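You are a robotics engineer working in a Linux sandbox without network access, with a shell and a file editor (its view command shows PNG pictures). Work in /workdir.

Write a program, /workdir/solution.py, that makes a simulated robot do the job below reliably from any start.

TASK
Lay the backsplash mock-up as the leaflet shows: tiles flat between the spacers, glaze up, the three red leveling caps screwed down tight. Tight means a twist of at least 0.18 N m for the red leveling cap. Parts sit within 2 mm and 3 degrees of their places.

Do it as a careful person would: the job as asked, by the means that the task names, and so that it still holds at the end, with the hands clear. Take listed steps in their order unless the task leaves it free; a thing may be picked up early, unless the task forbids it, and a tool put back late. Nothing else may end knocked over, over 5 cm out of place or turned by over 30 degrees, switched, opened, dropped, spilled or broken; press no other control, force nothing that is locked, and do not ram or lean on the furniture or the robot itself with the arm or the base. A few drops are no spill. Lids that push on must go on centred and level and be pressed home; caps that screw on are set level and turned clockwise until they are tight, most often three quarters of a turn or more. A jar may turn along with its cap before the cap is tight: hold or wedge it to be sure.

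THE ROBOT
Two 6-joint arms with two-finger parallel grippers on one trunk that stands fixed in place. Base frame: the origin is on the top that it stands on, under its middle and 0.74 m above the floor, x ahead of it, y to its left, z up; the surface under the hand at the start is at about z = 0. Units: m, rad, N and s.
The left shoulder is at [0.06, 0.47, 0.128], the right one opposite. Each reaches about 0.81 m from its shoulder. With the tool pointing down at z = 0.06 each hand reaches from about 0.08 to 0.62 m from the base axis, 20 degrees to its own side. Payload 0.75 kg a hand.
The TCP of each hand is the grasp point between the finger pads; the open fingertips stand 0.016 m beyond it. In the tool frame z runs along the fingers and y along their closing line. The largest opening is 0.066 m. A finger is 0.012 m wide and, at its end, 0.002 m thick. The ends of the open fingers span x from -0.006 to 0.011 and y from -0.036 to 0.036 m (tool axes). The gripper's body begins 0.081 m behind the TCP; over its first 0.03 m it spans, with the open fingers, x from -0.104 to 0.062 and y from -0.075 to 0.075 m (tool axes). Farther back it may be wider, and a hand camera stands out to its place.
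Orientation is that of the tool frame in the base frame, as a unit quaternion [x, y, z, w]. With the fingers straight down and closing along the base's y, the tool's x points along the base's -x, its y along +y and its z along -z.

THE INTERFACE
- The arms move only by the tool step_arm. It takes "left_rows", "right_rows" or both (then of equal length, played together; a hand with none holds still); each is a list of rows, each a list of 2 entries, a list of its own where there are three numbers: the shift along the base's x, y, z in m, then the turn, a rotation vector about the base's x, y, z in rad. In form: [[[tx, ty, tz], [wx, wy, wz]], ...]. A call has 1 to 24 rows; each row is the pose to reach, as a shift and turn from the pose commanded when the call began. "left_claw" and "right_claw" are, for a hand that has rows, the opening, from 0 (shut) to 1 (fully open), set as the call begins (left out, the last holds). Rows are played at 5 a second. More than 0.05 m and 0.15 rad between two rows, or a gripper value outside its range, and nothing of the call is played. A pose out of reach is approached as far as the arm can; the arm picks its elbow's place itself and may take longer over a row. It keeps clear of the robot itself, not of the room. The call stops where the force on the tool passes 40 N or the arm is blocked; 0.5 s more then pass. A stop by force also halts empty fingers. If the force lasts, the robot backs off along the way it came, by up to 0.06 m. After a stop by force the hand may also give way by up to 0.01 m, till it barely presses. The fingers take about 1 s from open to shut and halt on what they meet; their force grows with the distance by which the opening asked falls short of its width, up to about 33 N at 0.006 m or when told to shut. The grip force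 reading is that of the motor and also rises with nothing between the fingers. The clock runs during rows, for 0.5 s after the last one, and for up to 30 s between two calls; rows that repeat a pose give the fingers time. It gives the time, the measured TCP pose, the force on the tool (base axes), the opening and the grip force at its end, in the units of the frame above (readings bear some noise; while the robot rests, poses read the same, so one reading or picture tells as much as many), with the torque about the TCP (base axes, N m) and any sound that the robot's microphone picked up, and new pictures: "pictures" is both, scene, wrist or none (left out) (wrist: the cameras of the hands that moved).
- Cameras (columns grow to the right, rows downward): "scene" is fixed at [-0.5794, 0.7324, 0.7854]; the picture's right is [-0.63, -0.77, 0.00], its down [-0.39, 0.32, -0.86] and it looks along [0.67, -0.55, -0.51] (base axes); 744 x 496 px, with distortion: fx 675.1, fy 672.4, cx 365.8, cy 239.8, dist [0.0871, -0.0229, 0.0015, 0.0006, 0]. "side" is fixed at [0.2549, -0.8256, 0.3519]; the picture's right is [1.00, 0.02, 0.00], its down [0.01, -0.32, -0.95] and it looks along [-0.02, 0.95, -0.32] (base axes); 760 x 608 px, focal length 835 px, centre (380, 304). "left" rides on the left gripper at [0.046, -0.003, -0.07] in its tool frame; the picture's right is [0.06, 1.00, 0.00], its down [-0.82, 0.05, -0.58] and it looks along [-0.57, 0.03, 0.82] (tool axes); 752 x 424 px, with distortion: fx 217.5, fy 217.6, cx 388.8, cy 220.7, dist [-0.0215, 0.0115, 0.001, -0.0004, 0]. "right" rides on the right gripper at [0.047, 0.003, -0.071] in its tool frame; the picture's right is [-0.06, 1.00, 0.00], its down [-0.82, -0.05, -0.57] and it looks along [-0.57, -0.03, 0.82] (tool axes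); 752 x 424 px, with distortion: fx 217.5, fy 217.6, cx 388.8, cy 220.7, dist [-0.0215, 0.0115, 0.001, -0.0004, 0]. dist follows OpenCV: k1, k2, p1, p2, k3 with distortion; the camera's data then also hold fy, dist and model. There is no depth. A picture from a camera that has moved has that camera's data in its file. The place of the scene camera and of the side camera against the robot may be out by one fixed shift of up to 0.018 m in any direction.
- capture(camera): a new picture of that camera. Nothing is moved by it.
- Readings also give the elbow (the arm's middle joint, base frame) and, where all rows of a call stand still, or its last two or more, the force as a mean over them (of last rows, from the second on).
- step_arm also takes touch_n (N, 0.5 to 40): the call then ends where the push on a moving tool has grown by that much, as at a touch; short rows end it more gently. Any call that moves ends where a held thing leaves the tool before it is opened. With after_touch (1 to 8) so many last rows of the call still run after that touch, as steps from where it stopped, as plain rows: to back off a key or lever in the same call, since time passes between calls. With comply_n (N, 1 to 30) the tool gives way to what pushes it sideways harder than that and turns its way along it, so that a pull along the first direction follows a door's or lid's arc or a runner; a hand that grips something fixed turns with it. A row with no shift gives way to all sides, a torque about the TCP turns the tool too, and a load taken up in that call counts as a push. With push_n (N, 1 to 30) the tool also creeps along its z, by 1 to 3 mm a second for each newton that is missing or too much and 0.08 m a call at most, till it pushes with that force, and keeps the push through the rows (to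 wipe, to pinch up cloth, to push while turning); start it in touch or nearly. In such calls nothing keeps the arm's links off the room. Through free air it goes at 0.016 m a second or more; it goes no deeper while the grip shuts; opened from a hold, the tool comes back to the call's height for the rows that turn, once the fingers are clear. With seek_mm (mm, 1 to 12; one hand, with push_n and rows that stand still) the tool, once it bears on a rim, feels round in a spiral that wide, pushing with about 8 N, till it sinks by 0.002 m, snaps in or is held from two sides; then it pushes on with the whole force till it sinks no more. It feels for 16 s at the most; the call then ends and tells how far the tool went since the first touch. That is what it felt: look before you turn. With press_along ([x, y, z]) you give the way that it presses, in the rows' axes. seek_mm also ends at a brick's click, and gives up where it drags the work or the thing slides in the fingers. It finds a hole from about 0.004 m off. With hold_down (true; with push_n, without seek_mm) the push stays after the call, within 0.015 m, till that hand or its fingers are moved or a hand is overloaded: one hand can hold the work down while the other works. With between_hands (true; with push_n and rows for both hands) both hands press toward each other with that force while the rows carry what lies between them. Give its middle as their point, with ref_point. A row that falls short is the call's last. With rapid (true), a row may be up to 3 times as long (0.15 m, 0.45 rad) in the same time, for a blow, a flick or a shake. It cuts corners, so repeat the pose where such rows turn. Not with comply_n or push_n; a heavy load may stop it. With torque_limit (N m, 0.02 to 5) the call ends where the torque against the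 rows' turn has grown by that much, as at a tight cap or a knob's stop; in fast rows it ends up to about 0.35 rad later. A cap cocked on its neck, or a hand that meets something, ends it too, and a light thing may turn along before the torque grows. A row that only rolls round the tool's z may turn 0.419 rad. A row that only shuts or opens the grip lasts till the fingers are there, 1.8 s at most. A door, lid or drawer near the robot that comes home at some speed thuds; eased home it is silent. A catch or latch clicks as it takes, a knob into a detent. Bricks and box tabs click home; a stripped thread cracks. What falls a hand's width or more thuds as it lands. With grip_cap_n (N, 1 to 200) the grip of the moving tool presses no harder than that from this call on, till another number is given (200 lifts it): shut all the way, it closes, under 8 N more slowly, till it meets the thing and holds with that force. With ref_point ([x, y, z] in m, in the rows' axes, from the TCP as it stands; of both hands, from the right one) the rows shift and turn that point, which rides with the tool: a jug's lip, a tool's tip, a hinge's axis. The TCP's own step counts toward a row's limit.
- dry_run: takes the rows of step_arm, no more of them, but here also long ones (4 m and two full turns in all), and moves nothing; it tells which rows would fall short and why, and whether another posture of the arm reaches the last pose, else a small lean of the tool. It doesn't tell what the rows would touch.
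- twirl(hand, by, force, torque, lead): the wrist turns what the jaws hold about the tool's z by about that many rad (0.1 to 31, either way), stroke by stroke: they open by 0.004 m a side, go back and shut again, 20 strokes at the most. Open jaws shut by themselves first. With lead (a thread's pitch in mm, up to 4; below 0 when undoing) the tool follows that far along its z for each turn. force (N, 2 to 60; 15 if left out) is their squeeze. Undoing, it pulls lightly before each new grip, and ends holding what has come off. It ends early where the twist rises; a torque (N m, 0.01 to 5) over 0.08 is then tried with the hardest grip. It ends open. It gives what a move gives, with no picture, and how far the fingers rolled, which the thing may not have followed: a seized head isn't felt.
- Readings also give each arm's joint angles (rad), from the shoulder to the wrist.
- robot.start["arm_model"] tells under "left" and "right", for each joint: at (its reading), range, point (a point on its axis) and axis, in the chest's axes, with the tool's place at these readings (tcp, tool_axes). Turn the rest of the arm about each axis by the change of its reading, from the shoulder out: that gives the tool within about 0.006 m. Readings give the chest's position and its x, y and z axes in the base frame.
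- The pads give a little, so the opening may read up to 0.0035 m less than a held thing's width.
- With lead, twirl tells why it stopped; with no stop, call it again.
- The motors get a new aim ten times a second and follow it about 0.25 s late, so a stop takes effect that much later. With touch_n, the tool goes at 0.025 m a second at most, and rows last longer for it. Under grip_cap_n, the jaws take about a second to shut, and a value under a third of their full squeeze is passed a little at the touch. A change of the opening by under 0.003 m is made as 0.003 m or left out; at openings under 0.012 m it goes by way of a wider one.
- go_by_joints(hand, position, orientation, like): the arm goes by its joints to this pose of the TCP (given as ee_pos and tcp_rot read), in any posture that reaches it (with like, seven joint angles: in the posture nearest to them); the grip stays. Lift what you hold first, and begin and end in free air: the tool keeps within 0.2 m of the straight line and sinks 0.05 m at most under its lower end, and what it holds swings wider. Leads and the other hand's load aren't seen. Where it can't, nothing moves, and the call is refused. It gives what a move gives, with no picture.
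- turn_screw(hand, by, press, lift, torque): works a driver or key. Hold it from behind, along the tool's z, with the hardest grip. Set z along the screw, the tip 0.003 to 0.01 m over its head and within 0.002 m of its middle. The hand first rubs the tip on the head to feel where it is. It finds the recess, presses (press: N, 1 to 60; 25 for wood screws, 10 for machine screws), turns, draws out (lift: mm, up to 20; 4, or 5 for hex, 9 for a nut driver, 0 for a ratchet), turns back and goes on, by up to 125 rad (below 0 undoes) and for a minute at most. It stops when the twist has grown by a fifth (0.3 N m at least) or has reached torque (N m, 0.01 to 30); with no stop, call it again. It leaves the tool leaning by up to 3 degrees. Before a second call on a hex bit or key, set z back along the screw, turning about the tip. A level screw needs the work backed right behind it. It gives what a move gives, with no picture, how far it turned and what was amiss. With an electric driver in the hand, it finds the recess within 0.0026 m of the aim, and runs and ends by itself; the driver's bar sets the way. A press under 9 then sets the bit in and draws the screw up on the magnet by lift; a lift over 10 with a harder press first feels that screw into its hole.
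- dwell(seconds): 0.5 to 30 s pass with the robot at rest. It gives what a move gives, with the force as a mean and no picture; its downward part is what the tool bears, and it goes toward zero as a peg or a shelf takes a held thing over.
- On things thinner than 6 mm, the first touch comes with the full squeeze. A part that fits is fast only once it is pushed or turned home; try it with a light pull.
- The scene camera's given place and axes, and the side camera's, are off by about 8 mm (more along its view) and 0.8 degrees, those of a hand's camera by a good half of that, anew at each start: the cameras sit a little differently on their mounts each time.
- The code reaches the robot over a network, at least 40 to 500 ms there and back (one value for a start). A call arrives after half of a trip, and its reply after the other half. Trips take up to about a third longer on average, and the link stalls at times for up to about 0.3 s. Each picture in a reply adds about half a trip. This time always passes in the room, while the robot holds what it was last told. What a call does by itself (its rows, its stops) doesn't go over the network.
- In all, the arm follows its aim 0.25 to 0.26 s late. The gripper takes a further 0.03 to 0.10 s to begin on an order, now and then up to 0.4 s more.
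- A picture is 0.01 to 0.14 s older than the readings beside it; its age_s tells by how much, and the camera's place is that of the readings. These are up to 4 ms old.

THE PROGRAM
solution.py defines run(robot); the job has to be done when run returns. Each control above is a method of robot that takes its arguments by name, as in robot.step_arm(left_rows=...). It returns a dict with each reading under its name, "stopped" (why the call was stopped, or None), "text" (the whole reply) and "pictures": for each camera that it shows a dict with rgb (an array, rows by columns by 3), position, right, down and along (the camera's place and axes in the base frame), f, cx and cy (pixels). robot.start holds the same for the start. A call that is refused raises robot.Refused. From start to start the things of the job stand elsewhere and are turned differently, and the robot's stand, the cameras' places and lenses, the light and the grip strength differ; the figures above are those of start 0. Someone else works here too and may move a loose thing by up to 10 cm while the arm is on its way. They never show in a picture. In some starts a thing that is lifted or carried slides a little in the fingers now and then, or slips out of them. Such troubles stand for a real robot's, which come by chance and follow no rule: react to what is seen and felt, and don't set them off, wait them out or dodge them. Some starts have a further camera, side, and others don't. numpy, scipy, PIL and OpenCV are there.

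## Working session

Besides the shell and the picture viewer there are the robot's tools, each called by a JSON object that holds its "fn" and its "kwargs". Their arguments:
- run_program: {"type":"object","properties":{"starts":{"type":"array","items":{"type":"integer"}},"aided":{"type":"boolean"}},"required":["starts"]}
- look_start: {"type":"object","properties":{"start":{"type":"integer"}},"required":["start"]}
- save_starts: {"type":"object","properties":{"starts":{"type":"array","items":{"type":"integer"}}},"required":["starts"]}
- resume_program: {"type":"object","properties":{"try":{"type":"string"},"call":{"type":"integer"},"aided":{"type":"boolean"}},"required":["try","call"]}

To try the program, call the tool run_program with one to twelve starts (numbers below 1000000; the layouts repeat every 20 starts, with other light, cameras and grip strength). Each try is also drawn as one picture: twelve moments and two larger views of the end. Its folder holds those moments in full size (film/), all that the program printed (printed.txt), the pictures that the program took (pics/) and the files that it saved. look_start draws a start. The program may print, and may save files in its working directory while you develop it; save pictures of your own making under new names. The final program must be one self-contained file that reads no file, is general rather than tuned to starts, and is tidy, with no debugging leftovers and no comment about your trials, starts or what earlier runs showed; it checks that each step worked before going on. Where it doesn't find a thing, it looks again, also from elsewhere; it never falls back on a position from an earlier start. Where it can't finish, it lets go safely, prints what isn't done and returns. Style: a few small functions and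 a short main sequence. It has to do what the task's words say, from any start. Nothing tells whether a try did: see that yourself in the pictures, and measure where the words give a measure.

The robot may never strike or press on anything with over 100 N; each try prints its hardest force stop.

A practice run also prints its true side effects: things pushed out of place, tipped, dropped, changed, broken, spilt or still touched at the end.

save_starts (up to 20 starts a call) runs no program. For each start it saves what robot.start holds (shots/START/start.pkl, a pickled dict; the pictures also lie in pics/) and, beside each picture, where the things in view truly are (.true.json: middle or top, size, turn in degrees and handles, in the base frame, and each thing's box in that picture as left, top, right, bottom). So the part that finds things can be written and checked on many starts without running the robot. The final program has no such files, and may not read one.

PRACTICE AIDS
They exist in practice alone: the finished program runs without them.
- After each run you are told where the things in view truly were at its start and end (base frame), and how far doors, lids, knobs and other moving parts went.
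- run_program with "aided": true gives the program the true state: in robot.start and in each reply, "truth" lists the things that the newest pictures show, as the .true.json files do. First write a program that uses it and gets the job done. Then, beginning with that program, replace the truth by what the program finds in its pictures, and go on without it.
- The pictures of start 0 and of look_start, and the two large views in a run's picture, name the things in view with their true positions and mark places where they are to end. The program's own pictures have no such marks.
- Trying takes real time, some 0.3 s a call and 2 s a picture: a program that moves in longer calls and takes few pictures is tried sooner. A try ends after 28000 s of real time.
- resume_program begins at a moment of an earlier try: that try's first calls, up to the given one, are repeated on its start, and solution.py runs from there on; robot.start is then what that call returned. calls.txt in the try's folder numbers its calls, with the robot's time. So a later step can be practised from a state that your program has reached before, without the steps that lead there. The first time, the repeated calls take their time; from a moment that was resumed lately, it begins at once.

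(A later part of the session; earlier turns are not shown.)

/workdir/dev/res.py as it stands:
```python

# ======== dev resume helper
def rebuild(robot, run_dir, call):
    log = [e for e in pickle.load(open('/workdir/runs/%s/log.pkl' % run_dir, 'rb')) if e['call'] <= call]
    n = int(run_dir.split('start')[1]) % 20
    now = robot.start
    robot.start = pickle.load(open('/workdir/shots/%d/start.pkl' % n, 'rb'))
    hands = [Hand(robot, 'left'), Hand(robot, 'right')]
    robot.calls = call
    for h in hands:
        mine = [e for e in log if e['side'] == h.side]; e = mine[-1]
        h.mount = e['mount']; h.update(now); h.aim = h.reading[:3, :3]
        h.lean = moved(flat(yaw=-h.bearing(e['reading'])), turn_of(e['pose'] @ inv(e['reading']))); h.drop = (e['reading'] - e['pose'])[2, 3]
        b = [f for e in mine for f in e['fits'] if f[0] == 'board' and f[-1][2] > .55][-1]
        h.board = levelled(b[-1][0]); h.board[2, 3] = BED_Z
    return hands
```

```bash
cd /workdir; ls; wc -l dev/p1.py dev/p2.py dev/p3.py dev/dbg.py dev/res.py; cat build.sh; cat dev/p1.py
```

```text
build.sh
dev
pics
runs
shots
solution.py
start0
tab.py
tab.txt
  380 dev/p1.py
  229 dev/p2.py
  571 dev/p3.py
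   80 dev/dbg.py
   16 dev/res.py
 1276 total
cd /workdir; cat dev/p1.py dev/p2.py dev/p3.py dev/dbg.py dev/res.py $1 > solution.py; cp solution.py /tmp/sol.py; (cd /tmp; python -c "import sol")
"""Lay the backsplash mock-up: seven tiles between the spacers, then three leveling caps.

Lengths are in mm and angles in rad. Poses are 4 x 4 matrices. The board's frame lies on the
bed in the middle of the tile field, x along the rows and y away from the label. A tile's
frame lies in the middle of its glaze, a cap's in the middle of its top.
"""
import contextlib
import itertools
from collections import namedtuple

import cv2
import numpy as np
from numpy.linalg import inv, norm
from scipy.spatial.transform import Rotation

DEG = np.pi / 180
BRIGHT = np.array([1, 1, 1]) / 3
COOL = np.array([-0.8, -0.8, 1.6])
BLUE = np.array([0, 0.3, 0.7])
GREEN = np.array([-1.0, 1.0, 0])
RED = np.array([1.0, -0.6, -0.4])

Kind = namedtuple("Kind", "name length width height colour")
WHITE = Kind("white tile", 99, 48, 10, BLUE)
ACCENT = Kind("green accent tile", 99, 48, 10, GREEN)
HALF = Kind("green half tile", 48, 48, 10, GREEN)
CAP = Kind("leveling cap", 37, 37, 33, RED)

BED_Z = 30.0
RIM = 5.0
TIP = 16.0
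STRAP_TOP = 34.0
STRAPS = [(0, 25.5), (-51, -25.5), (51, -25.5)]
# Spacers and trim as middle x, middle y, half length in x, half length in y.
SPACERS = ([(x, y, 10.8, 1) for x in (-84.2, -25.1, 25.1, 84.2) for y in (-25.5, 25.5)]
           + [(x, y, 1, 13.8) for x, y in ((0, 51), (0, -51), (51, 0), (-51, 0))])
TRIM = [(0, 77.3, 101.3, 1.75), (0, -77.3, 101.3, 1.75), (103, 0, 1.75, 75.6), (-103, 0, 1.75, 75.6)]
OUTLINE = (0, -4.75, 140, 110)
LABEL = (0, -99.2, 75.3, 8.05)


# ---------------------------------------------------------------- poses

def pose(turn=(0, 0, 0), shift=(0, 0, 0)):
    matrix = np.eye(4)
    matrix[:3, :3] = cv2.Rodrigues(np.array(turn, float))[0]
    matrix[:3, 3] = shift
    return matrix


def flat(x=0, y=0, z=0, yaw=0):
    return pose((0, 0, yaw), (x, y, z))


def moved(frame, points):
    return np.asarray(points, float) @ frame[:3, :3].T + frame[:3, 3]


def turn_of(frame):
    return Rotation.from_matrix(frame[:3, :3]).as_rotvec()


def yaw_of(frame):
    return np.arctan2(frame[1, 0], frame[0, 0])


def tilt_of(frame):
    return np.arccos(min(1.0, abs(frame[2, 2])))


def wrap(angle, period=2 * np.pi):
    return (angle + period / 2) % period - period / 2


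# ---------------------------------------------------------------- pictures

class View:
    """A hand camera's picture, with the camera's pose and a mask of what the fingers leave free."""

    def __init__(self, picture, camera=np.eye(4)):
        self.rgb = cv2.GaussianBlur(picture["rgb"].astype(np.float32), (0, 0), 0.6)
        self.focal = np.array([picture["f"], picture.get("fy", picture["f"])])
        self.centre = np.array([picture["cx"], picture["cy"]])
        self.dist = picture.get("dist", np.zeros(5))
        self.camera = camera
        self.free = np.pad(np.ones(np.array(self.rgb.shape[:2]) - 6, np.float32), 3)

    def eye(self, frame):
        """The camera's place in a frame."""
        return moved(inv(frame), self.camera[:3, 3])

    def pixels(self, points):
        """Pixels of points in the camera's frame."""
        xy = np.clip(points[..., :2] / np.maximum(points[..., 2:], 1), -3, 3)
        x, y, r = xy[..., 0], xy[..., 1], (xy ** 2).sum(-1)
        k1, k2, p1, p2, k3 = self.dist
        gain = 1 + r * (k1 + r * (k2 + r * k3))
        bent = np.stack([x * gain + 2 * p1 * x * y + p2 * (r + 2 * x * x),
                         y * gain + 2 * p2 * x * y + p1 * (r + 2 * y * y)], -1)
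        return bent * self.focal + self.centre

    def project(self, frame, points):
        """Pixels of points that are given in a frame, or in each of several."""
        frame = inv(self.camera) @ frame
        return self.pixels(points @ frame[..., :3, :3].swapaxes(-1, -2) + frame[..., None, :3, 3])

    def sample(self, pixels):
        """Colours at a grid of pixels, and whether they are in free view."""
        grid = pixels.astype(np.float32)
        return (cv2.remap(self.rgb, grid, None, cv2.INTER_CUBIC, borderMode=cv2.BORDER_REPLICATE),
                cv2.remap(self.free, grid, None, cv2.INTER_NEAREST))

    def plan(self, frame, half, step):
        """The picture as laid on the x-y plane of a frame, out to +-half."""
        x, y = np.meshgrid(np.arange(-half, half + 1, step), np.arange(-half, half + 1, step))
        return self.sample(self.project(frame, np.stack([x, y, 0 * x], -1)))

    def hide_fingers(self, mount, opening):
        rows, columns = self.free.shape
        for side in (-1, 1):
            corners = np.array([(-18, 3, -26), (-2, -1.2, 16.5), (9.5, -1.2, 16.5), (9.5, 3, 16.5), (17, 17.5, -16)])
            rim = self.pixels(moved(inv(mount), (corners + (0, opening / 2, 0)) * (1, side, 1)))
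            edge = columns * (side > 0)
            around = [(edge, rim[-1, 1] - 14), (edge, rows), (rim[0, 0], rows)]
            cv2.fillPoly(self.free, [np.vstack([rim, around]).astype(np.int32)], 0)


# ---------------------------------------------------------------- edge models
# An edge model has a row for each point: place, tangent, outward way, the colour that is
# stronger inside the edge than outside it, and how much any other change of colour counts.

def line(start, end, outward, colour, spacing=2.5, lenience=0):
    start, end = np.array(start, float), np.array(end, float)
    length = norm(end - start)
    share = np.linspace(0.08, 0.92, max(2, int(length / spacing)))[:, None]
    rest = np.r_[(end - start) / length, outward, colour, lenience]
    return np.c_[start + share * (end - start), np.tile(rest, (len(share), 1))]


def sides(box, z, eye):
    """For each side of a level rectangle: its ends, its outward way, and whether it faces the eye."""
    x, y, a, b = box
    for nx, ny in ((1, 0), (-1, 0), (0, 1), (0, -1)):
        middle, half = np.array([x + nx * a, y + ny * b, z]), np.array([abs(ny) * a, abs(nx) * b, 0])
        yield middle - half, middle + half, (nx, ny, 0), (eye - middle) @ (nx, ny, 0) > 0


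def placed(frame, edges):
    turn = frame[:3, :3].T
    return np.c_[moved(frame, edges[:, :3]), edges[:, 3:6] @ turn, edges[:, 6:9] @ turn, edges[:, 9:]]


def unhidden(edges, eye, things):
    """The edge points that none of the things, given as (kind, frame), hides from the eye."""
    for kind, frame in things:
        half = np.array([kind.length, kind.width, kind.height]) / 2
        inside = inv(frame @ flat(z=-half[2]))
        start = moved(inside, eye)
        way = moved(inside, edges[:, :3]) - start + 1e-9
        bounds = (np.array([-half - 1, half + (1, 1, -0.5)])[:, None] - start) / way
        enter, leave = bounds.min(0).max(1), bounds.max(0).min(1)
        edges = edges[(enter > leave) | (enter > 1)]
    return edges


def finger_edges(opening):
    edges = []
    for side in (-1, 1):
        def at(x, y, z):
            return x, side * (opening / 2 + y), z
        edges += [line(at(0, -0.2, TIP), at(7.5, -0.2, TIP), (0, -side, 0), -BRIGHT, 0.7),
                  line(at(-1.04, -0.2, TIP), at(-16.83, 4.25, -26), (0, -side, 0), -BRIGHT, 1.7),
                  line(at(8.45, 2.41, TIP), at(15.11, 17.57, -18), (1, 0, 0), -BRIGHT, 1.5)]
    return np.vstack(edges)


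def tile_edges(kind, eye, lifted, lenient):
    """The edges of a tile's glaze. A lifted tile also shows its lower edges."""
    glossy = kind.colour is GREEN
    inset = 0.15 if glossy else 0.25
    edges = []
    for start, end, outward, facing in sides((0, 0, kind.length / 2 - inset, kind.width / 2 - inset), -0.3, eye):
        lenience = (lenient or glossy and not facing) / 2
        edges.append(line(start, end, outward, kind.colour + (glossy and facing) * BRIGHT / 2, 1.5, lenience))
        if lifted and (eye - start) @ outward > 12:
            edges.append(line(start - (0, 0, 9.4), end - (0, 0, 9.4), outward, kind.colour, 1.5, lenience))
    return np.vstack(edges)


def cap_edges(eye):
    angle = np.arange(0, 360, 6) * DEG
    outward = np.c_[np.cos(angle), np.sin(angle), 0 * angle]
    tangent = np.c_[-np.sin(angle), np.cos(angle), 0 * angle]
    hole = np.c_[outward * 5, tangent, outward, np.tile((-1, 0, 0, 0), (len(angle), 1))]
    rim = outward * 19.05
    rim[:, 2] = np.where(((eye - rim) * outward).sum(1) > 0, -33, -28)
    on_top = rim + (eye - rim) * np.linspace(0, 1, 12)[:, None, None] * (-rim[:, 2:] / (eye[2] - rim[:, 2:]))
    seen = norm(on_top[..., :2], axis=-1).min(0) > 15.5
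    return np.vstack([hole[::2], np.c_[rim, tangent, outward, np.tile((*RED, 0), (len(angle), 1))][seen]])


def part_edges(kind, eye, lifted=False, lenient=False):
    return cap_edges(eye) if kind is CAP else tile_edges(kind, eye, lifted, lenient)


def board_edges(eye, fine=True):
    edges = [line(a, b, out, COOL, 3) for a, b, out, _ in sides(OUTLINE, 0, eye)]
    edges += [line(a, b, out, -COOL, 3) for a, b, out, _ in sides(LABEL, 0, eye)]
    for box in (SPACERS + TRIM) * fine:
        edges += [line(a, b, out, BRIGHT, 2 if box in SPACERS else 3)
                  for a, b, out, facing in sides(box, RIM + 0.3, eye) if not facing and norm(b - a) > 10]
    return np.vstack(edges)


# ---------------------------------------------------------------- fitting

def measure(view, edges, frame, reach):
    """Look across each edge point for the edge: its pixel, normal and strength, and whether it is in view."""
    here = view.project(frame, edges[:, :3])
    tangent = view.project(frame, edges[:, :3] + 0.1 * edges[:, 3:6]) - here
    normal = tangent[:, ::-1] * (1, -1) / (norm(tangent, axis=1, keepdims=True) + 1e-12)
    normal *= np.sign(((view.project(frame, edges[:, :3] + 0.1 * edges[:, 6:9]) - here) * normal).sum(1))[:, None]
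    steps = np.arange(-reach - 1, reach + 1.1, 0.5)
    colours, free = view.sample(here[:, None] + steps[:, None] * normal[:, None])
    change = (colours[:, :-2] - colours[:, 2:]) * free[:, 1:-1, None]
    slope = np.einsum("nsc,nc->ns", change, edges[:, 9:12]).clip(0) + (reach <= 2) * edges[:, 12:] * norm(change, axis=2)
    before, middle, after, steps = slope[:, :-2], slope[:, 1:-1], slope[:, 2:], steps[2:-2]
    peaks = np.where((middle >= before) & (middle > after), middle, 0)
    best = np.arange(len(edges)), (peaks * np.exp(-0.7 * (steps / reach) ** 2)).argmax(1)
    bend = np.minimum(before[best] - 2 * middle[best] + after[best], -1e-6)
    offset = steps[best[1]] + np.clip(0.25 * (before[best] - after[best]) / bend, -0.5, 0.5)
    return here + offset[:, None] * normal, normal, peaks[best], free[:, len(steps) // 2 + 2] > 0


Fit = namedtuple("Fit", "frame hits share contrast")


def fit(shots, start, doubt, reaches, prior=None):
    """Fit a frame to (view, edges) pairs; doubt holds it near the prior."""
    frame, prior = start, start if prior is None else prior
    nudges = np.array([np.eye(4)] + [pose(d[:3], d[3:]) for d in np.diag([1e-5] * 3 + [1e-3] * 3)])
    for reach in reaches:
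        found = [measure(view, edges, frame, reach) for view, edges in shots]
        target, normal, strength, free = map(np.concatenate, zip(*found))
        trust = np.clip((strength - 3) / 6, 0, 1) * free
        for _ in range(4):
            pixels = np.hstack([view.project(frame @ nudges, edges[:, :3]) for view, edges in shots])
            misses = ((pixels - target) * normal).sum(-1)
            slopes = (misses[1:] - misses[0]).T / ([1e-5] * 3 + [1e-3] * 3)
            weight = trust / (1 + (misses[0] / (reach / 4)) ** 2) / (reach / 2) ** 2
            off = inv(prior) @ frame
            step = np.linalg.solve(slopes.T * weight @ slopes + np.diag(np.power(doubt, -2.0)),
                                   -slopes.T @ (weight * misses[0]) - np.r_[turn_of(off), off[:3, 3]] / np.square(doubt))
            frame = frame @ pose(step[:3], step[3:])
    hits, count = trust * (abs(misses[0]) < 0.8), max(1, free.sum())
    return Fit(frame, hits.sum(), hits.sum() / count, (hits @ np.sqrt(strength) / count) ** 2)


def best_of(fits):
    return max(fits, key=lambda result: result.hits)


def spread(tilt, yaw, across, height):
    return np.array([tilt * DEG, tilt * DEG, yaw * DEG, across, across, height], float)


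def likely_shifts(view, edges, frame, shifts, count):
    """Those of the shifts of a frame that lay its edges best on the picture's."""
    normal = measure(view, edges, frame, 1)[1]
    pixels = view.project(frame, edges[:, :3] + shifts[:, None])
    (inner, free), (outer, _) = view.sample(pixels - 2 * normal), view.sample(pixels + 2 * normal)
    score = (np.clip(np.einsum("knc,nc->kn", inner - outer, edges[:, 9:12]), -20, 40) * free).sum(1)
    return [frame @ pose(shift=shift) for shift in shifts[np.argsort(-score)[:count]]]


def grid(*axes):
    return np.array(list(itertools.product(*axes)), float)


def fit_mount(shots, nominal):
    """The camera's true pose on the hand, from the fingers' outlines in (view, opening) pairs."""
    shots = [(view, finger_edges(opening)) for view, opening in shots]
    steps = np.arange(-16, 17, 2)
    starts = likely_shifts(*shots[0], inv(nominal), grid(steps, steps, steps), 6)
    fits = [fit(shots, start, spread(0.6, 0.6, 8, 8), (5, 3, 2, 1.5, 1.5), inv(nominal)) for start in starts]
    return best_of(fits)._replace(frame=inv(best_of(fits).frame))


def fit_board(view, guess, laid, others, doubt):
    """The board's pose near a guess. Laid parts are given in its frame, others in the base's."""
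    eye = view.eye(guess)
    others = [(kind, inv(guess) @ frame) for kind, frame in others]
    edges = [unhidden(board_edges(eye), eye, laid + others)]
    for kind, frame in laid:
        outline = placed(frame, part_edges(kind, view.eye(guess @ frame)))[::3]
        edges.append(unhidden(outline, eye, others + [part for part in laid if part[0] is CAP and kind is not CAP]))
    shots = [(view, np.vstack(edges))]
    coarse = [(view, unhidden(board_edges(eye, False), eye, laid + others))]
    steps = np.linspace(-2, 2, 17) * doubt[3]
    starts = [guess, fit(coarse, guess, doubt, (16, 12, 8, 5, 3)).frame]
    starts += likely_shifts(*shots[0], guess, grid(steps, steps, (-doubt[5], 0, doubt[5])), 2)
    return best_of(fit(shots, start, doubt, (6, 4, 3, 2, 1.5), guess) for start in starts)


def fit_part(views, kind, guess, doubt, lifted=False, lenient=False):
    """A tile's or a cap's pose near a guess; lenient, where anything may lie behind or beside it."""
    shots = [(view, part_edges(kind, view.eye(guess), lifted, lenient)) for view in views]
    steps = np.linspace(-2, 2, 11)
    shifts = grid(steps * doubt[3], steps * doubt[4], steps[1::2] * doubt[5])
    starts = [guess] + [start for shot in shots for start in likely_shifts(*shot, guess, shifts, 2)]
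    near = fit(shots, guess, doubt, (2, 2, 2, 1.5))
    fits = [fit(shots, start, doubt, (6, 4, 3, 2, 1.5), guess) for start in starts]
    if lenient:
        return best_of(fits) if best_of(fits).hits > near.hits * (1.12 if lifted else 1) else near
    sharpest = max(result.contrast for result in [near] + fits)
    return best_of(result for result in [near] + fits if result.contrast >= 0.85 * sharpest)


# ---------------------------------------------------------------- searching

def search_board(view, around):
    """A rough pose of the board: a grey rectangle with a yellow label, on warm wood."""
    half, step = 320, 4
    colours, free = view.plan(flat(*around, BED_Z), half, step)
    warmth = np.log((colours[..., :2].clip(0).mean(-1) + 10) / (colours[..., 2].clip(0) + 10))
    level = np.percentile(warmth[free > 0], (10, 75)).mean()
    grey = (np.clip((level - warmth) / 0.08, -1, 1) * free).astype(np.float32)
    x, y = np.meshgrid(*[np.arange(-200, 201, step)] * 2)
    best = (-np.inf,)
    for yaw in np.arange(0, 360, 3) * DEG:
        along, across = x * np.cos(yaw) + y * np.sin(yaw), y * np.cos(yaw) - x * np.sin(yaw)

        def within(box, margin=0):
            return 1.0 * (abs(along - box[0]) < box[2] + margin) * (abs(across - box[1]) < box[3] + margin)
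        pattern = 2 * within(OUTLINE) - within(OUTLINE, 14) - 0.7 * within(OUTLINE, -30) - 2 * within(LABEL)
        _, score, _, (column, row) = cv2.minMaxLoc(cv2.filter2D(grey, -1, pattern, borderType=cv2.BORDER_CONSTANT))
        best = max(best, (score, column * step - half, row * step - half, yaw))
    return flat(around[0] + best[1], around[1] + best[2], BED_Z, best[3])


def search_tiles(view, kind, around, z, half=220):
    """Rough poses of rectangles of a tile's size and colour that stand out on all four sides."""
    step, found = 2, []
    a, b = kind.length // 2 // step, kind.width // 2 // step
    for yaw in np.arange(0, 90 if kind is HALF else 180, 5) * DEG:
        frame = flat(*around, z, yaw)
        colours, free = view.plan(frame, half, step)
        tone = (colours @ kind.colour).astype(np.float32)
        contrast = []
        for axis, reach, length in ((1, a, b), (0, b, a)):
            window = (1, 2 * length - 5) if axis else (2 * length - 5, 1)
            seen = np.roll(free, 2, axis) * np.roll(free, -2, axis)
            rise = np.clip(np.roll(tone, -2, axis) - np.roll(tone, 2, axis), -50, 50) * seen
            rise = cv2.blur(rise, window) / np.maximum(cv2.blur(seen, window), 0.5)
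            contrast += [np.roll(rise, reach, axis), -np.roll(rise, -reach, axis)]
        score = np.min(contrast, 0) + 0.3 * np.mean(contrast, 0)
        for row, column in zip(*np.nonzero((score == cv2.dilate(score, np.ones((15, 15)))) & (np.min(contrast, 0) > 8))):
            found.append((score[row, column], frame @ flat(column * step - half, row * step - half)))
    return distinct([frame for _, frame in sorted(found, key=lambda item: -item[0])])


def search_caps(view, around, z, half=220):
    """Rough poses of caps: dark holes in red tops."""
    colours, free = view.plan(flat(*around, z), half, 1)
    red, rest = colours[..., 0], colours[..., 1:].mean(-1)
    ring = cv2.circle(np.zeros((23, 23), np.float32), (11, 11), 9, 1, 1)
    all_red = cv2.filter2D(((red > 1.45 * rest + 10) & (free > 0)).astype(np.float32), -1, ring / ring.sum())
    dark = 1 - cv2.blur(red, (5, 5)) / (cv2.filter2D(red, -1, ring / ring.sum()) + 1)
    score = (dark * (all_red > 0.9)).astype(np.float32)
    rows, columns = np.nonzero((score == cv2.dilate(score, np.ones((21, 21)))) & (score > 0.35))
    order = np.argsort(-score[rows, columns])
    return distinct([flat(around[0] + columns[i] - half, around[1] + rows[i] - half, z) for i in order])


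def distinct(frames, apart=25):
    kept = []
    for frame in frames:
        if all(norm((frame - other)[:2, 3]) > apart for other in kept):
            kept.append(frame)
    return kept
```

```bash
cd /workdir; cat dev/p2.py; cat dev/dbg.py; cat dev/res.py
```

```text
# ---------------------------------------------------------------- the hands

DOWN = np.diag([-1.0, 1, -1, 1])
WEIGHT = np.array([1, 1, 0.6, 70, 70, 80])
FINGERTIP = np.array([3.7, 0, TIP])
FULL_OPENING = 66.0
EASY_STRETCH, FULL_STRETCH = 575, 600


class Trouble(Exception):
    """A step that did not work."""


def above(frame, height):
    return flat(z=height) @ frame


def levelled(frame):
    return flat(*frame[:3, 3], yaw_of(frame))


def gap(target, frame):
    """Shift and turn, in the base's axes, from a frame to a target."""
    return np.r_[(target - frame)[:3, 3], turn_of(target @ inv(frame))]


def solve(matrix, vector):
    return np.linalg.lstsq(matrix, vector, rcond=None)[0]


def camera_of(picture):
    axes = Rotation.from_matrix(np.array([picture[axis] for axis in ("right", "down", "along")]).T)
    return pose(axes.as_rotvec(), np.array(picture["position"]) * 1000)


class Hand:
    """One arm: its readings, what its camera has shown of their errors, and its moves."""

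    def __init__(self, robot, side):
        self.robot, self.side = robot, side
        self.update(robot.start)
        self.model = robot.start["arm_model"][side]
        self.shoulder = np.array(self.model["point"][0][:2]) * 1000
        self.lean, self.drop, self.lag = np.zeros(3), 0.0, np.zeros(6)
        self.mount = self.nominal_mount = inv(self.reading) @ camera_of(robot.start["pictures"][side])
        self.aim = self.reading[:3, :3]
        self.board = self.load = None

    def update(self, state):
        self.state = state
        self.reading = pose(Rotation.from_quat(self.read("tcp_rot")).as_rotvec(), self.read("ee_pos") * 1000)

    def read(self, name):
        return np.array(self.state[f"{self.side}_{name}"])

    @property
    def opening(self):
        return float(self.read("opening")) * 1000

    @property
    def twist(self):
        """The torque with which the wrist turns clockwise, in N m."""
        return -self.read("moment") @ self.reading[:3, 2]

    @property
    def pose(self):
        """The reading, corrected for the lean and the height error seen so far."""
        frame = self.reading.copy()
        frame[:3, :3] = self.leaning(frame) @ frame[:3, :3]
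        return above(frame, -self.drop)

    @property
    def slack(self):
        """How far friction holds each joint back from its command; at the shoulder it grows with the reach."""
        return np.array([2.5, 5 + norm(self.reading[:2, 3] - self.shoulder) / 50, 7, 2, 3, 2]) / 1000

    def leaning(self, frame):
        return pose(moved(flat(yaw=self.bearing(frame)), self.lean))[:3, :3]

    def carried(self):
        return [(self.load.kind, self.pose @ self.load.hold)] if self.load else []

    def bearing(self, frame):
        return np.arctan2(*(frame[:2, 3] - self.shoulder)[::-1])

    def roll(self, frame):
        """The wrist's roll for a tool pose: 0 with the camera toward the shoulder."""
        return wrap(yaw_of(frame @ DOWN) - self.bearing(frame))

    def stretch(self, frame):
        """How far the wrist is from the shoulder at a tool pose."""
        wrist = frame[:3, 3] - 200 * self.leaning(frame).T @ frame[:3, 2]
        return norm(wrist - (*self.shoulder, 128 - self.drop))

    def leaned(self, frame):
        """A tool pose, leaned about the fingertips as far as the arm's length asks for."""
        tip, axis = moved(frame, FINGERTIP), moved(flat(yaw=self.bearing(frame)), (0, -DEG, 0))
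        for _ in range(20):
            if self.stretch(frame) > EASY_STRETCH:
                frame = pose(axis, tip) @ pose(shift=-tip) @ frame
        return frame

    def jacobian(self):
        frame, columns = np.eye(4), []
        for axis, point, zero, angle in zip(*(self.model[key] for key in ("axis", "point", "at")), self.read("joint angles")):
            if any(axis):
                point = np.array(point) * 1000
                columns.append((frame[:3, :3] @ axis, moved(frame, point)))
                frame = frame @ pose(np.multiply(axis, angle - zero), point) @ pose(shift=-point)
        tcp = moved(frame, np.array(self.model["tcp"]) * 1000)
        return np.array([np.r_[np.cross(axis, tcp - point), axis] for axis, point in columns]).T

    def play(self, rows, opening=None, **options):
        """Play rows of shift and turn, and keep track of how far friction holds each joint back."""
        rows, before, first = np.array(rows, float), self.reading, self.jacobian()
        orders = {f"{self.side}_rows": [[list(row[:3] / 1000), list(row[3:])] for row in rows]}
        if opening is not None:
            orders[f"{self.side}_claw"] = opening / FULL_OPENING
        self.update(self.robot.step_arm(**orders, **options))
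        last, stopped = self.jacobian(), self.state["stopped"]
        if norm(rows[-1] * WEIGHT) > 45:
            for share, step in zip(np.linspace(0, 1, len(rows)), np.diff(rows, axis=0, prepend=0)):
                self.lag = np.clip(self.lag + solve(first + share * (last - first), step), -self.slack, self.slack)
        else:
            missed = np.r_[rows[-1, :3] - gap(self.reading, before)[:3], gap(pose(rows[-1, 3:]) @ before, self.reading)[3:]]
            self.lag = np.clip(solve(last, first @ self.lag + missed), -self.slack, self.slack)
        self.aim = pose(rows[-1, 3:])[:3, :3] @ self.aim
        if stopped:
            self.note_new_aim()
        return stopped

    def note_new_aim(self):
        """The command has been set to the reading, and the shoulder and the elbow have sagged."""
        self.aim, self.lag = self.reading[:3, :3], self.slack * (0, 1, 1, 0, 0, 0)

    def travel(self, target, pace=40, **options):
        """Go straight to a pose, rolling the wrist the way that its range allows."""
        start = self.pose
        spin = self.roll(target) - self.roll(start) + wrap(self.bearing(target) - self.bearing(start))
        shift, tilt = (target - start)[:3, 3], turn_of(target @ inv(flat(yaw=spin) @ start))
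        count = int(1.25 * max(norm(shift) / pace, (abs(spin) + norm(tilt)) / 0.145)) + 1
        share = np.linspace(0, 1, count + 1)
        share -= np.sin(2 * np.pi * share) / (8 * np.pi)
        turns = [pose(tilt * part) @ flat(yaw=spin * part) for part in share]
        for first in range(0, count, 18):
            rows = [np.r_[shift * (share[i] - share[first]), turn_of(turns[i] @ turns[first].T)]
                    for i in range(first + 1, min(first + 18, count) + 1)]
            if self.play(rows, **options):
                raise Trouble(f"the {self.side} arm was stopped: {self.state['stopped']}")

    def nudge(self, step, pace=8):
        """Make a small step, taking up each joint's slack in the way that it has to turn."""
        jacobian = self.jacobian()
        joints = solve(jacobian, step)
        needed = abs(joints) * norm(jacobian * np.array([1, 1, 1, 50, 50, 50])[:, None], axis=0) > 0.4
        slack = jacobian @ ((np.sign(joints) * self.slack - self.lag) * needed)
        count = int(max(norm(step[:3]) / pace, norm(step[3:]) / 0.06)) + 1
        return self.play([slack + step * min(1, (i + 1) / count) for i in range(count + 1)])

    def settle(self, target, within=1.0, tries=6):
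        """Nudge the tool till it is at a pose or is blocked; tells the miss that is left, in mm."""
        step = np.zeros(6)
        for attempt in range(tries + 1):
            last, step = step, gap(target, self.pose)
            error = step * WEIGHT
            miss = max(norm(error[:2]), abs(error[2]), norm(error[3:]))
            blocked = attempt > (1 if step[2] < -2 else 3) and miss > within + 2 and step[:3] @ last[:3] > 0.7 * last[:3] @ last[:3]
            if miss < within * (1 + 0.1 * attempt) or attempt == tries or blocked or self.nudge(step):
                return miss

    def reach(self, target, within=2.0, pace=40):
        """Go to a pose in free air, or as near to it as the arm's length allows."""
        while self.stretch(target) > FULL_STRETCH - 5:
            target = flat(*moved(flat(yaw=self.bearing(target)), (-1, 0, 0))) @ target
        if norm(gap(target, self.pose) / (1, 1, 1, 0.005, 0.005, 0.005)) > 30:
            self.travel(target, pace)
        return self.settle(target, within)

    def rise(self, z):
        """Lift the tool straight up to a height, if it is lower."""
        if self.pose[2, 3] < z - 5:
            self.nudge(np.r_[0, 0, z - self.pose[2, 3], 0, 0, 0], pace=14)

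    def renew_aim(self):
        """Command the pose that is read, so that the commanded axis of the tool is known exactly."""
        self.note_new_aim()
        self.update(self.robot.go_by_joints(hand=self.side, position=list(self.read("ee_pos")),
                                            orientation=list(self.read("tcp_rot")), like=list(self.read("joint angles"))))

    def spin(self, angle, pace, lead=0, **options):
        """Roll the wrist alone, clockwise as seen from above, sinking by a thread's lead."""
        calls = int(abs(angle) / pace / 22) + 1
        parts = np.linspace(0, angle / calls, int(abs(angle) / calls / pace) + 2)[1:]
        return any(self.play([np.r_[0, 0, -lead * part / (2 * np.pi), self.aim[:, 2] * part] for part in parts], **options)
                   for _ in range(calls))

    def jaws(self, opening, **options):
        self.play(np.zeros((3, 6)), opening, **options)

    def look(self):
        self.play(np.zeros((1, 6)), pictures="wrist")
        view = View(self.state["pictures"][self.side], self.pose @ self.mount)
        view.hide_fingers(self.mount, self.opening)
        return view

    def calibrate(self):
        """Find how the camera sits on the hand, from the fingers at two openings."""
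        shots = []
        for opening in (30, FULL_OPENING):
            self.play(np.zeros((5, 6)), opening, pictures="wrist")
            shots.insert(0, (View(self.state["pictures"][self.side]), self.opening))
        result = fit_mount(shots, self.nominal_mount)
        if result.share > 0.8:
            self.mount = result.frame
        return result.share > 0.8

    def note_board(self, view, board):
        """Take over the board's pose, and correct the hand's lean and height, since the board lies level."""
        seen = inv(view.camera) @ board
        self.lean += moved(flat(yaw=-self.bearing(self.reading)), np.cross(board[:3, 2], (0, 0, 1)))
        self.drop += (self.pose @ self.mount @ seen)[2, 3] - BED_Z
        view.camera = self.pose @ self.mount
        self.board = levelled(view.camera @ seen)

    def park(self):
        self.rise(140)
        self.travel(flat(280, np.sign(self.shoulder[1]) * 295, 230) @ DOWN, 48)


# ======== dev logging (not part of the final file)
import pickle, os, time
np.set_printoptions(suppress=True, linewidth=200, precision=1, floatmode='fixed')
os.makedirs('dbg', exist_ok=True)
_N = [0]; _LOG = []; _T = [0]
_F = open('say.txt', 'w')
def say(*a): print('[%.0f]' % _T[0], *a, flush=True, file=_F)
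def six(T): return np.r_[T[:3, 3], np.degrees(turn_of(T @ flat(yaw=-yaw_of(T))))[:2], np.degrees(yaw_of(T))]
_look, _update, _fb, _fp = Hand.look, Hand.update, fit_board, fit_part
def _u(self, state):
    _T[0] = state['t']; _update(self, state)
    if state.get('stopped'): say('STOP', self.side, state['stopped'])
    t = state.get('text', '')
    for w in ('thud', 'click', 'crack', 'sound', 'heard'):
        if w in t: say('SOUND', t[max(0, t.find(w) - 60):t.find(w) + 80].replace('\n', ' | ')); break
Hand.update = _u
_M = open('moves.txt', 'w'); _play = Hand.play; _MV = []
def _p(self, rows, opening=None, **o):
    b = self.reading; j = self.read('joint angles'); lag = self.lag.copy(); r = _play(self, rows, opening, **o); last = np.array(rows[-1], float); g = gap(self.reading, b)
    k = np.array([1, 1, 1, 57.3, 57.3, 57.3])
    _MV.append(dict(call=self.robot.calls, side=self.side, rows=np.array(rows), o=o, before=b, after=self.reading, j0=j, j1=self.read('joint angles'), lag0=lag, lag1=self.lag.copy(), f=self.read('contact_force'), m=self.read('moment'), text=self.state['text'] if o else ''))
    print('[%.0f] c%d' % (_T[0], self.robot.calls), self.side[0], 'n%d' % len(rows), 'cmd', last * k, 'got', g * k, 'lag', np.round(self.lag / self.slack, 1), 'F', self.read('contact_force'), 'st%.0f' % self.stretch(self.reading), opening or '', o or '', r or '', file=_M, flush=True)
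    return r
Hand.play = _p
class _Cap:
    def __init__(s, robot): s.r = robot; s.last = None; s.calls = 0
    def __getattr__(s, k):
        a = getattr(s.r, k)
        if not callable(a) or k == "Refused": return a
        def f(*x, **y):
            s.calls += 1; s.last = a(*x, **y); return s.last
        return f
def _l(self):
    v = _look(self); _N[0] += 1; v.n = _N[0]; r = self.robot.last; p = dict(self.state['pictures'][self.side])
    v.im = cv2.resize((v.rgb[:, :, ::-1] * (0.7 + 0.3 * v.free[..., None])).clip(0, 255).astype(np.uint8), None, fx=1.5, fy=1.5, interpolation=cv2.INTER_CUBIC)
    cv2.imwrite('dbg/%03d.jpg' % v.n, v.im); p['rgb'] = cv2.imencode('.png', p['rgb'])[1]
    v.truth = self.state.get('truth')
    v.log = dict(n=v.n, side=self.side, pic=p, reading=self.reading, pose=self.pose, mount=self.mount, opening=self.opening, truth=v.truth, fits=[], call=self.robot.calls, t=_T[0]); _LOG.append(v.log)
    return v
Hand.look = _l
def _draw(v, T, e, col):
    for u in v.project(T, e[:, :3]):
        cv2.circle(v.im, tuple(np.round(((u + .5) * 1.5 - .5) * 16).astype(int)), 12, col, -1, cv2.LINE_AA, 4)
    cv2.imwrite('dbg/%03d.jpg' % v.n, v.im)
def fit_board(view, guess, laid, others, doubt):
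    r = _fb(view, guess, laid, others, doubt); view.log['fits'].append(('board', view.camera, guess, [(k.name, f) for k, f in laid], [(k.name, f) for k, f in others], doubt, tuple(r)[:3]))
    _draw(view, r.frame, board_edges(moved(inv(r.frame), view.camera[:3, 3])), (0, 0, 255))
    say(' #%d c%d board' % (view.n, view.log['call']), six(r.frame), 'd', six(inv(guess) @ r.frame), 'h%d %.2f' % (r.hits, r.share)); return r
def fit_part(views, kind, guess, doubt, lifted=False, lenient=False):
    r = _fp(views, kind, guess, doubt, lifted, lenient)
    for view in views:
        view.log['fits'].append((kind.name, view.camera, guess, [v.n for v in views], doubt, lifted, tuple(r)[:3]))
        if r.share > .5 or len(view.log['fits']) < 2: _draw(view, r.frame, part_edges(kind, view.eye(r.frame), lifted), (255, 0, 0) if kind is not CAP else (255, 255, 0))
    if r.share > .5 or len(view.log['fits']) < 2:
        say(' #%d c%d' % (view.n, view.log['call']), kind.name, six(r.frame), 'd', six(inv(guess) @ r.frame), 'h%d %.2f' % (r.hits, r.share))
    return r
def truth_on_board(view, only, slot):
    if not view.truth: return
    th = view.truth['things'] if isinstance(view.truth, dict) else view.truth
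    b = [t for t in th if 'backer' in t['name']]
    if not b: return
    B = flat(*np.array(b[0]["centre"][:2]) * 1000, 30, b[0]['yaw'] * DEG) @ flat(0, 4.75)
    for t in th:
        if 'tile' in t['name'][-4:] or 'cap' in t['name']:
            p = moved(inv(B), np.array(t['centre']) * 1000)
            if norm(p[:2] - slot[:2, 3]) < 25 and only in t['name']: say('   true', p - slot[:3, 3] + (0, 0, 5 if 'tile' in only else 17), wrap((t['yaw'] - b[0]['yaw']) * DEG, np.pi / 2) / DEG // .1 / 10, t.get('tilt'))
_inst = install; _SNAP = {}
def install(hands, kind, slot, laid):
    r = hands[0].robot
    _SNAP[r.calls] = dict(laid=[(k.name, f) for k, f in laid], hands=[{k: v for k, v in h.__dict__.items() if k not in ('robot', 'state', 'load')} for h in hands])
    pickle.dump(_SNAP, open('snap.pkl', 'wb')); say('SNAP', r.calls)
    return _inst(hands, kind, slot, laid)
_run = run
def run(robot):
    t0 = time.time()
    try: _run(_Cap(robot))
    finally:
        pickle.dump(_LOG, open('log.pkl', 'wb')); pickle.dump(_MV, open('moves.pkl', 'wb')); say('real', round(time.time() - t0), 'cpu', round(time.process_time()))

# ======== dev resume helper
def rebuild(robot, run_dir, call):
    log = [e for e in pickle.load(open('/workdir/runs/%s/log.pkl' % run_dir, 'rb')) if e['call'] <= call]
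    n = int(run_dir.split('start')[1]) % 20
    now = robot.start
    robot.start = pickle.load(open('/workdir/shots/%d/start.pkl' % n, 'rb'))
    hands = [Hand(robot, 'left'), Hand(robot, 'right')]
    robot.calls = call
    for h in hands:
        mine = [e for e in log if e['side'] == h.side]; e = mine[-1]
        h.mount = e['mount']; h.update(now); h.aim = h.reading[:3, :3]
        h.lean = moved(flat(yaw=-h.bearing(e['reading'])), turn_of(e['pose'] @ inv(e['reading']))); h.drop = (e['reading'] - e['pose'])[2, 3]
        b = [f for e in mine for f in e['fits'] if f[0] == 'board' and f[-1][2] > .55][-1]
        h.board = levelled(b[-1][0]); h.board[2, 3] = BED_Z
    return hands
```

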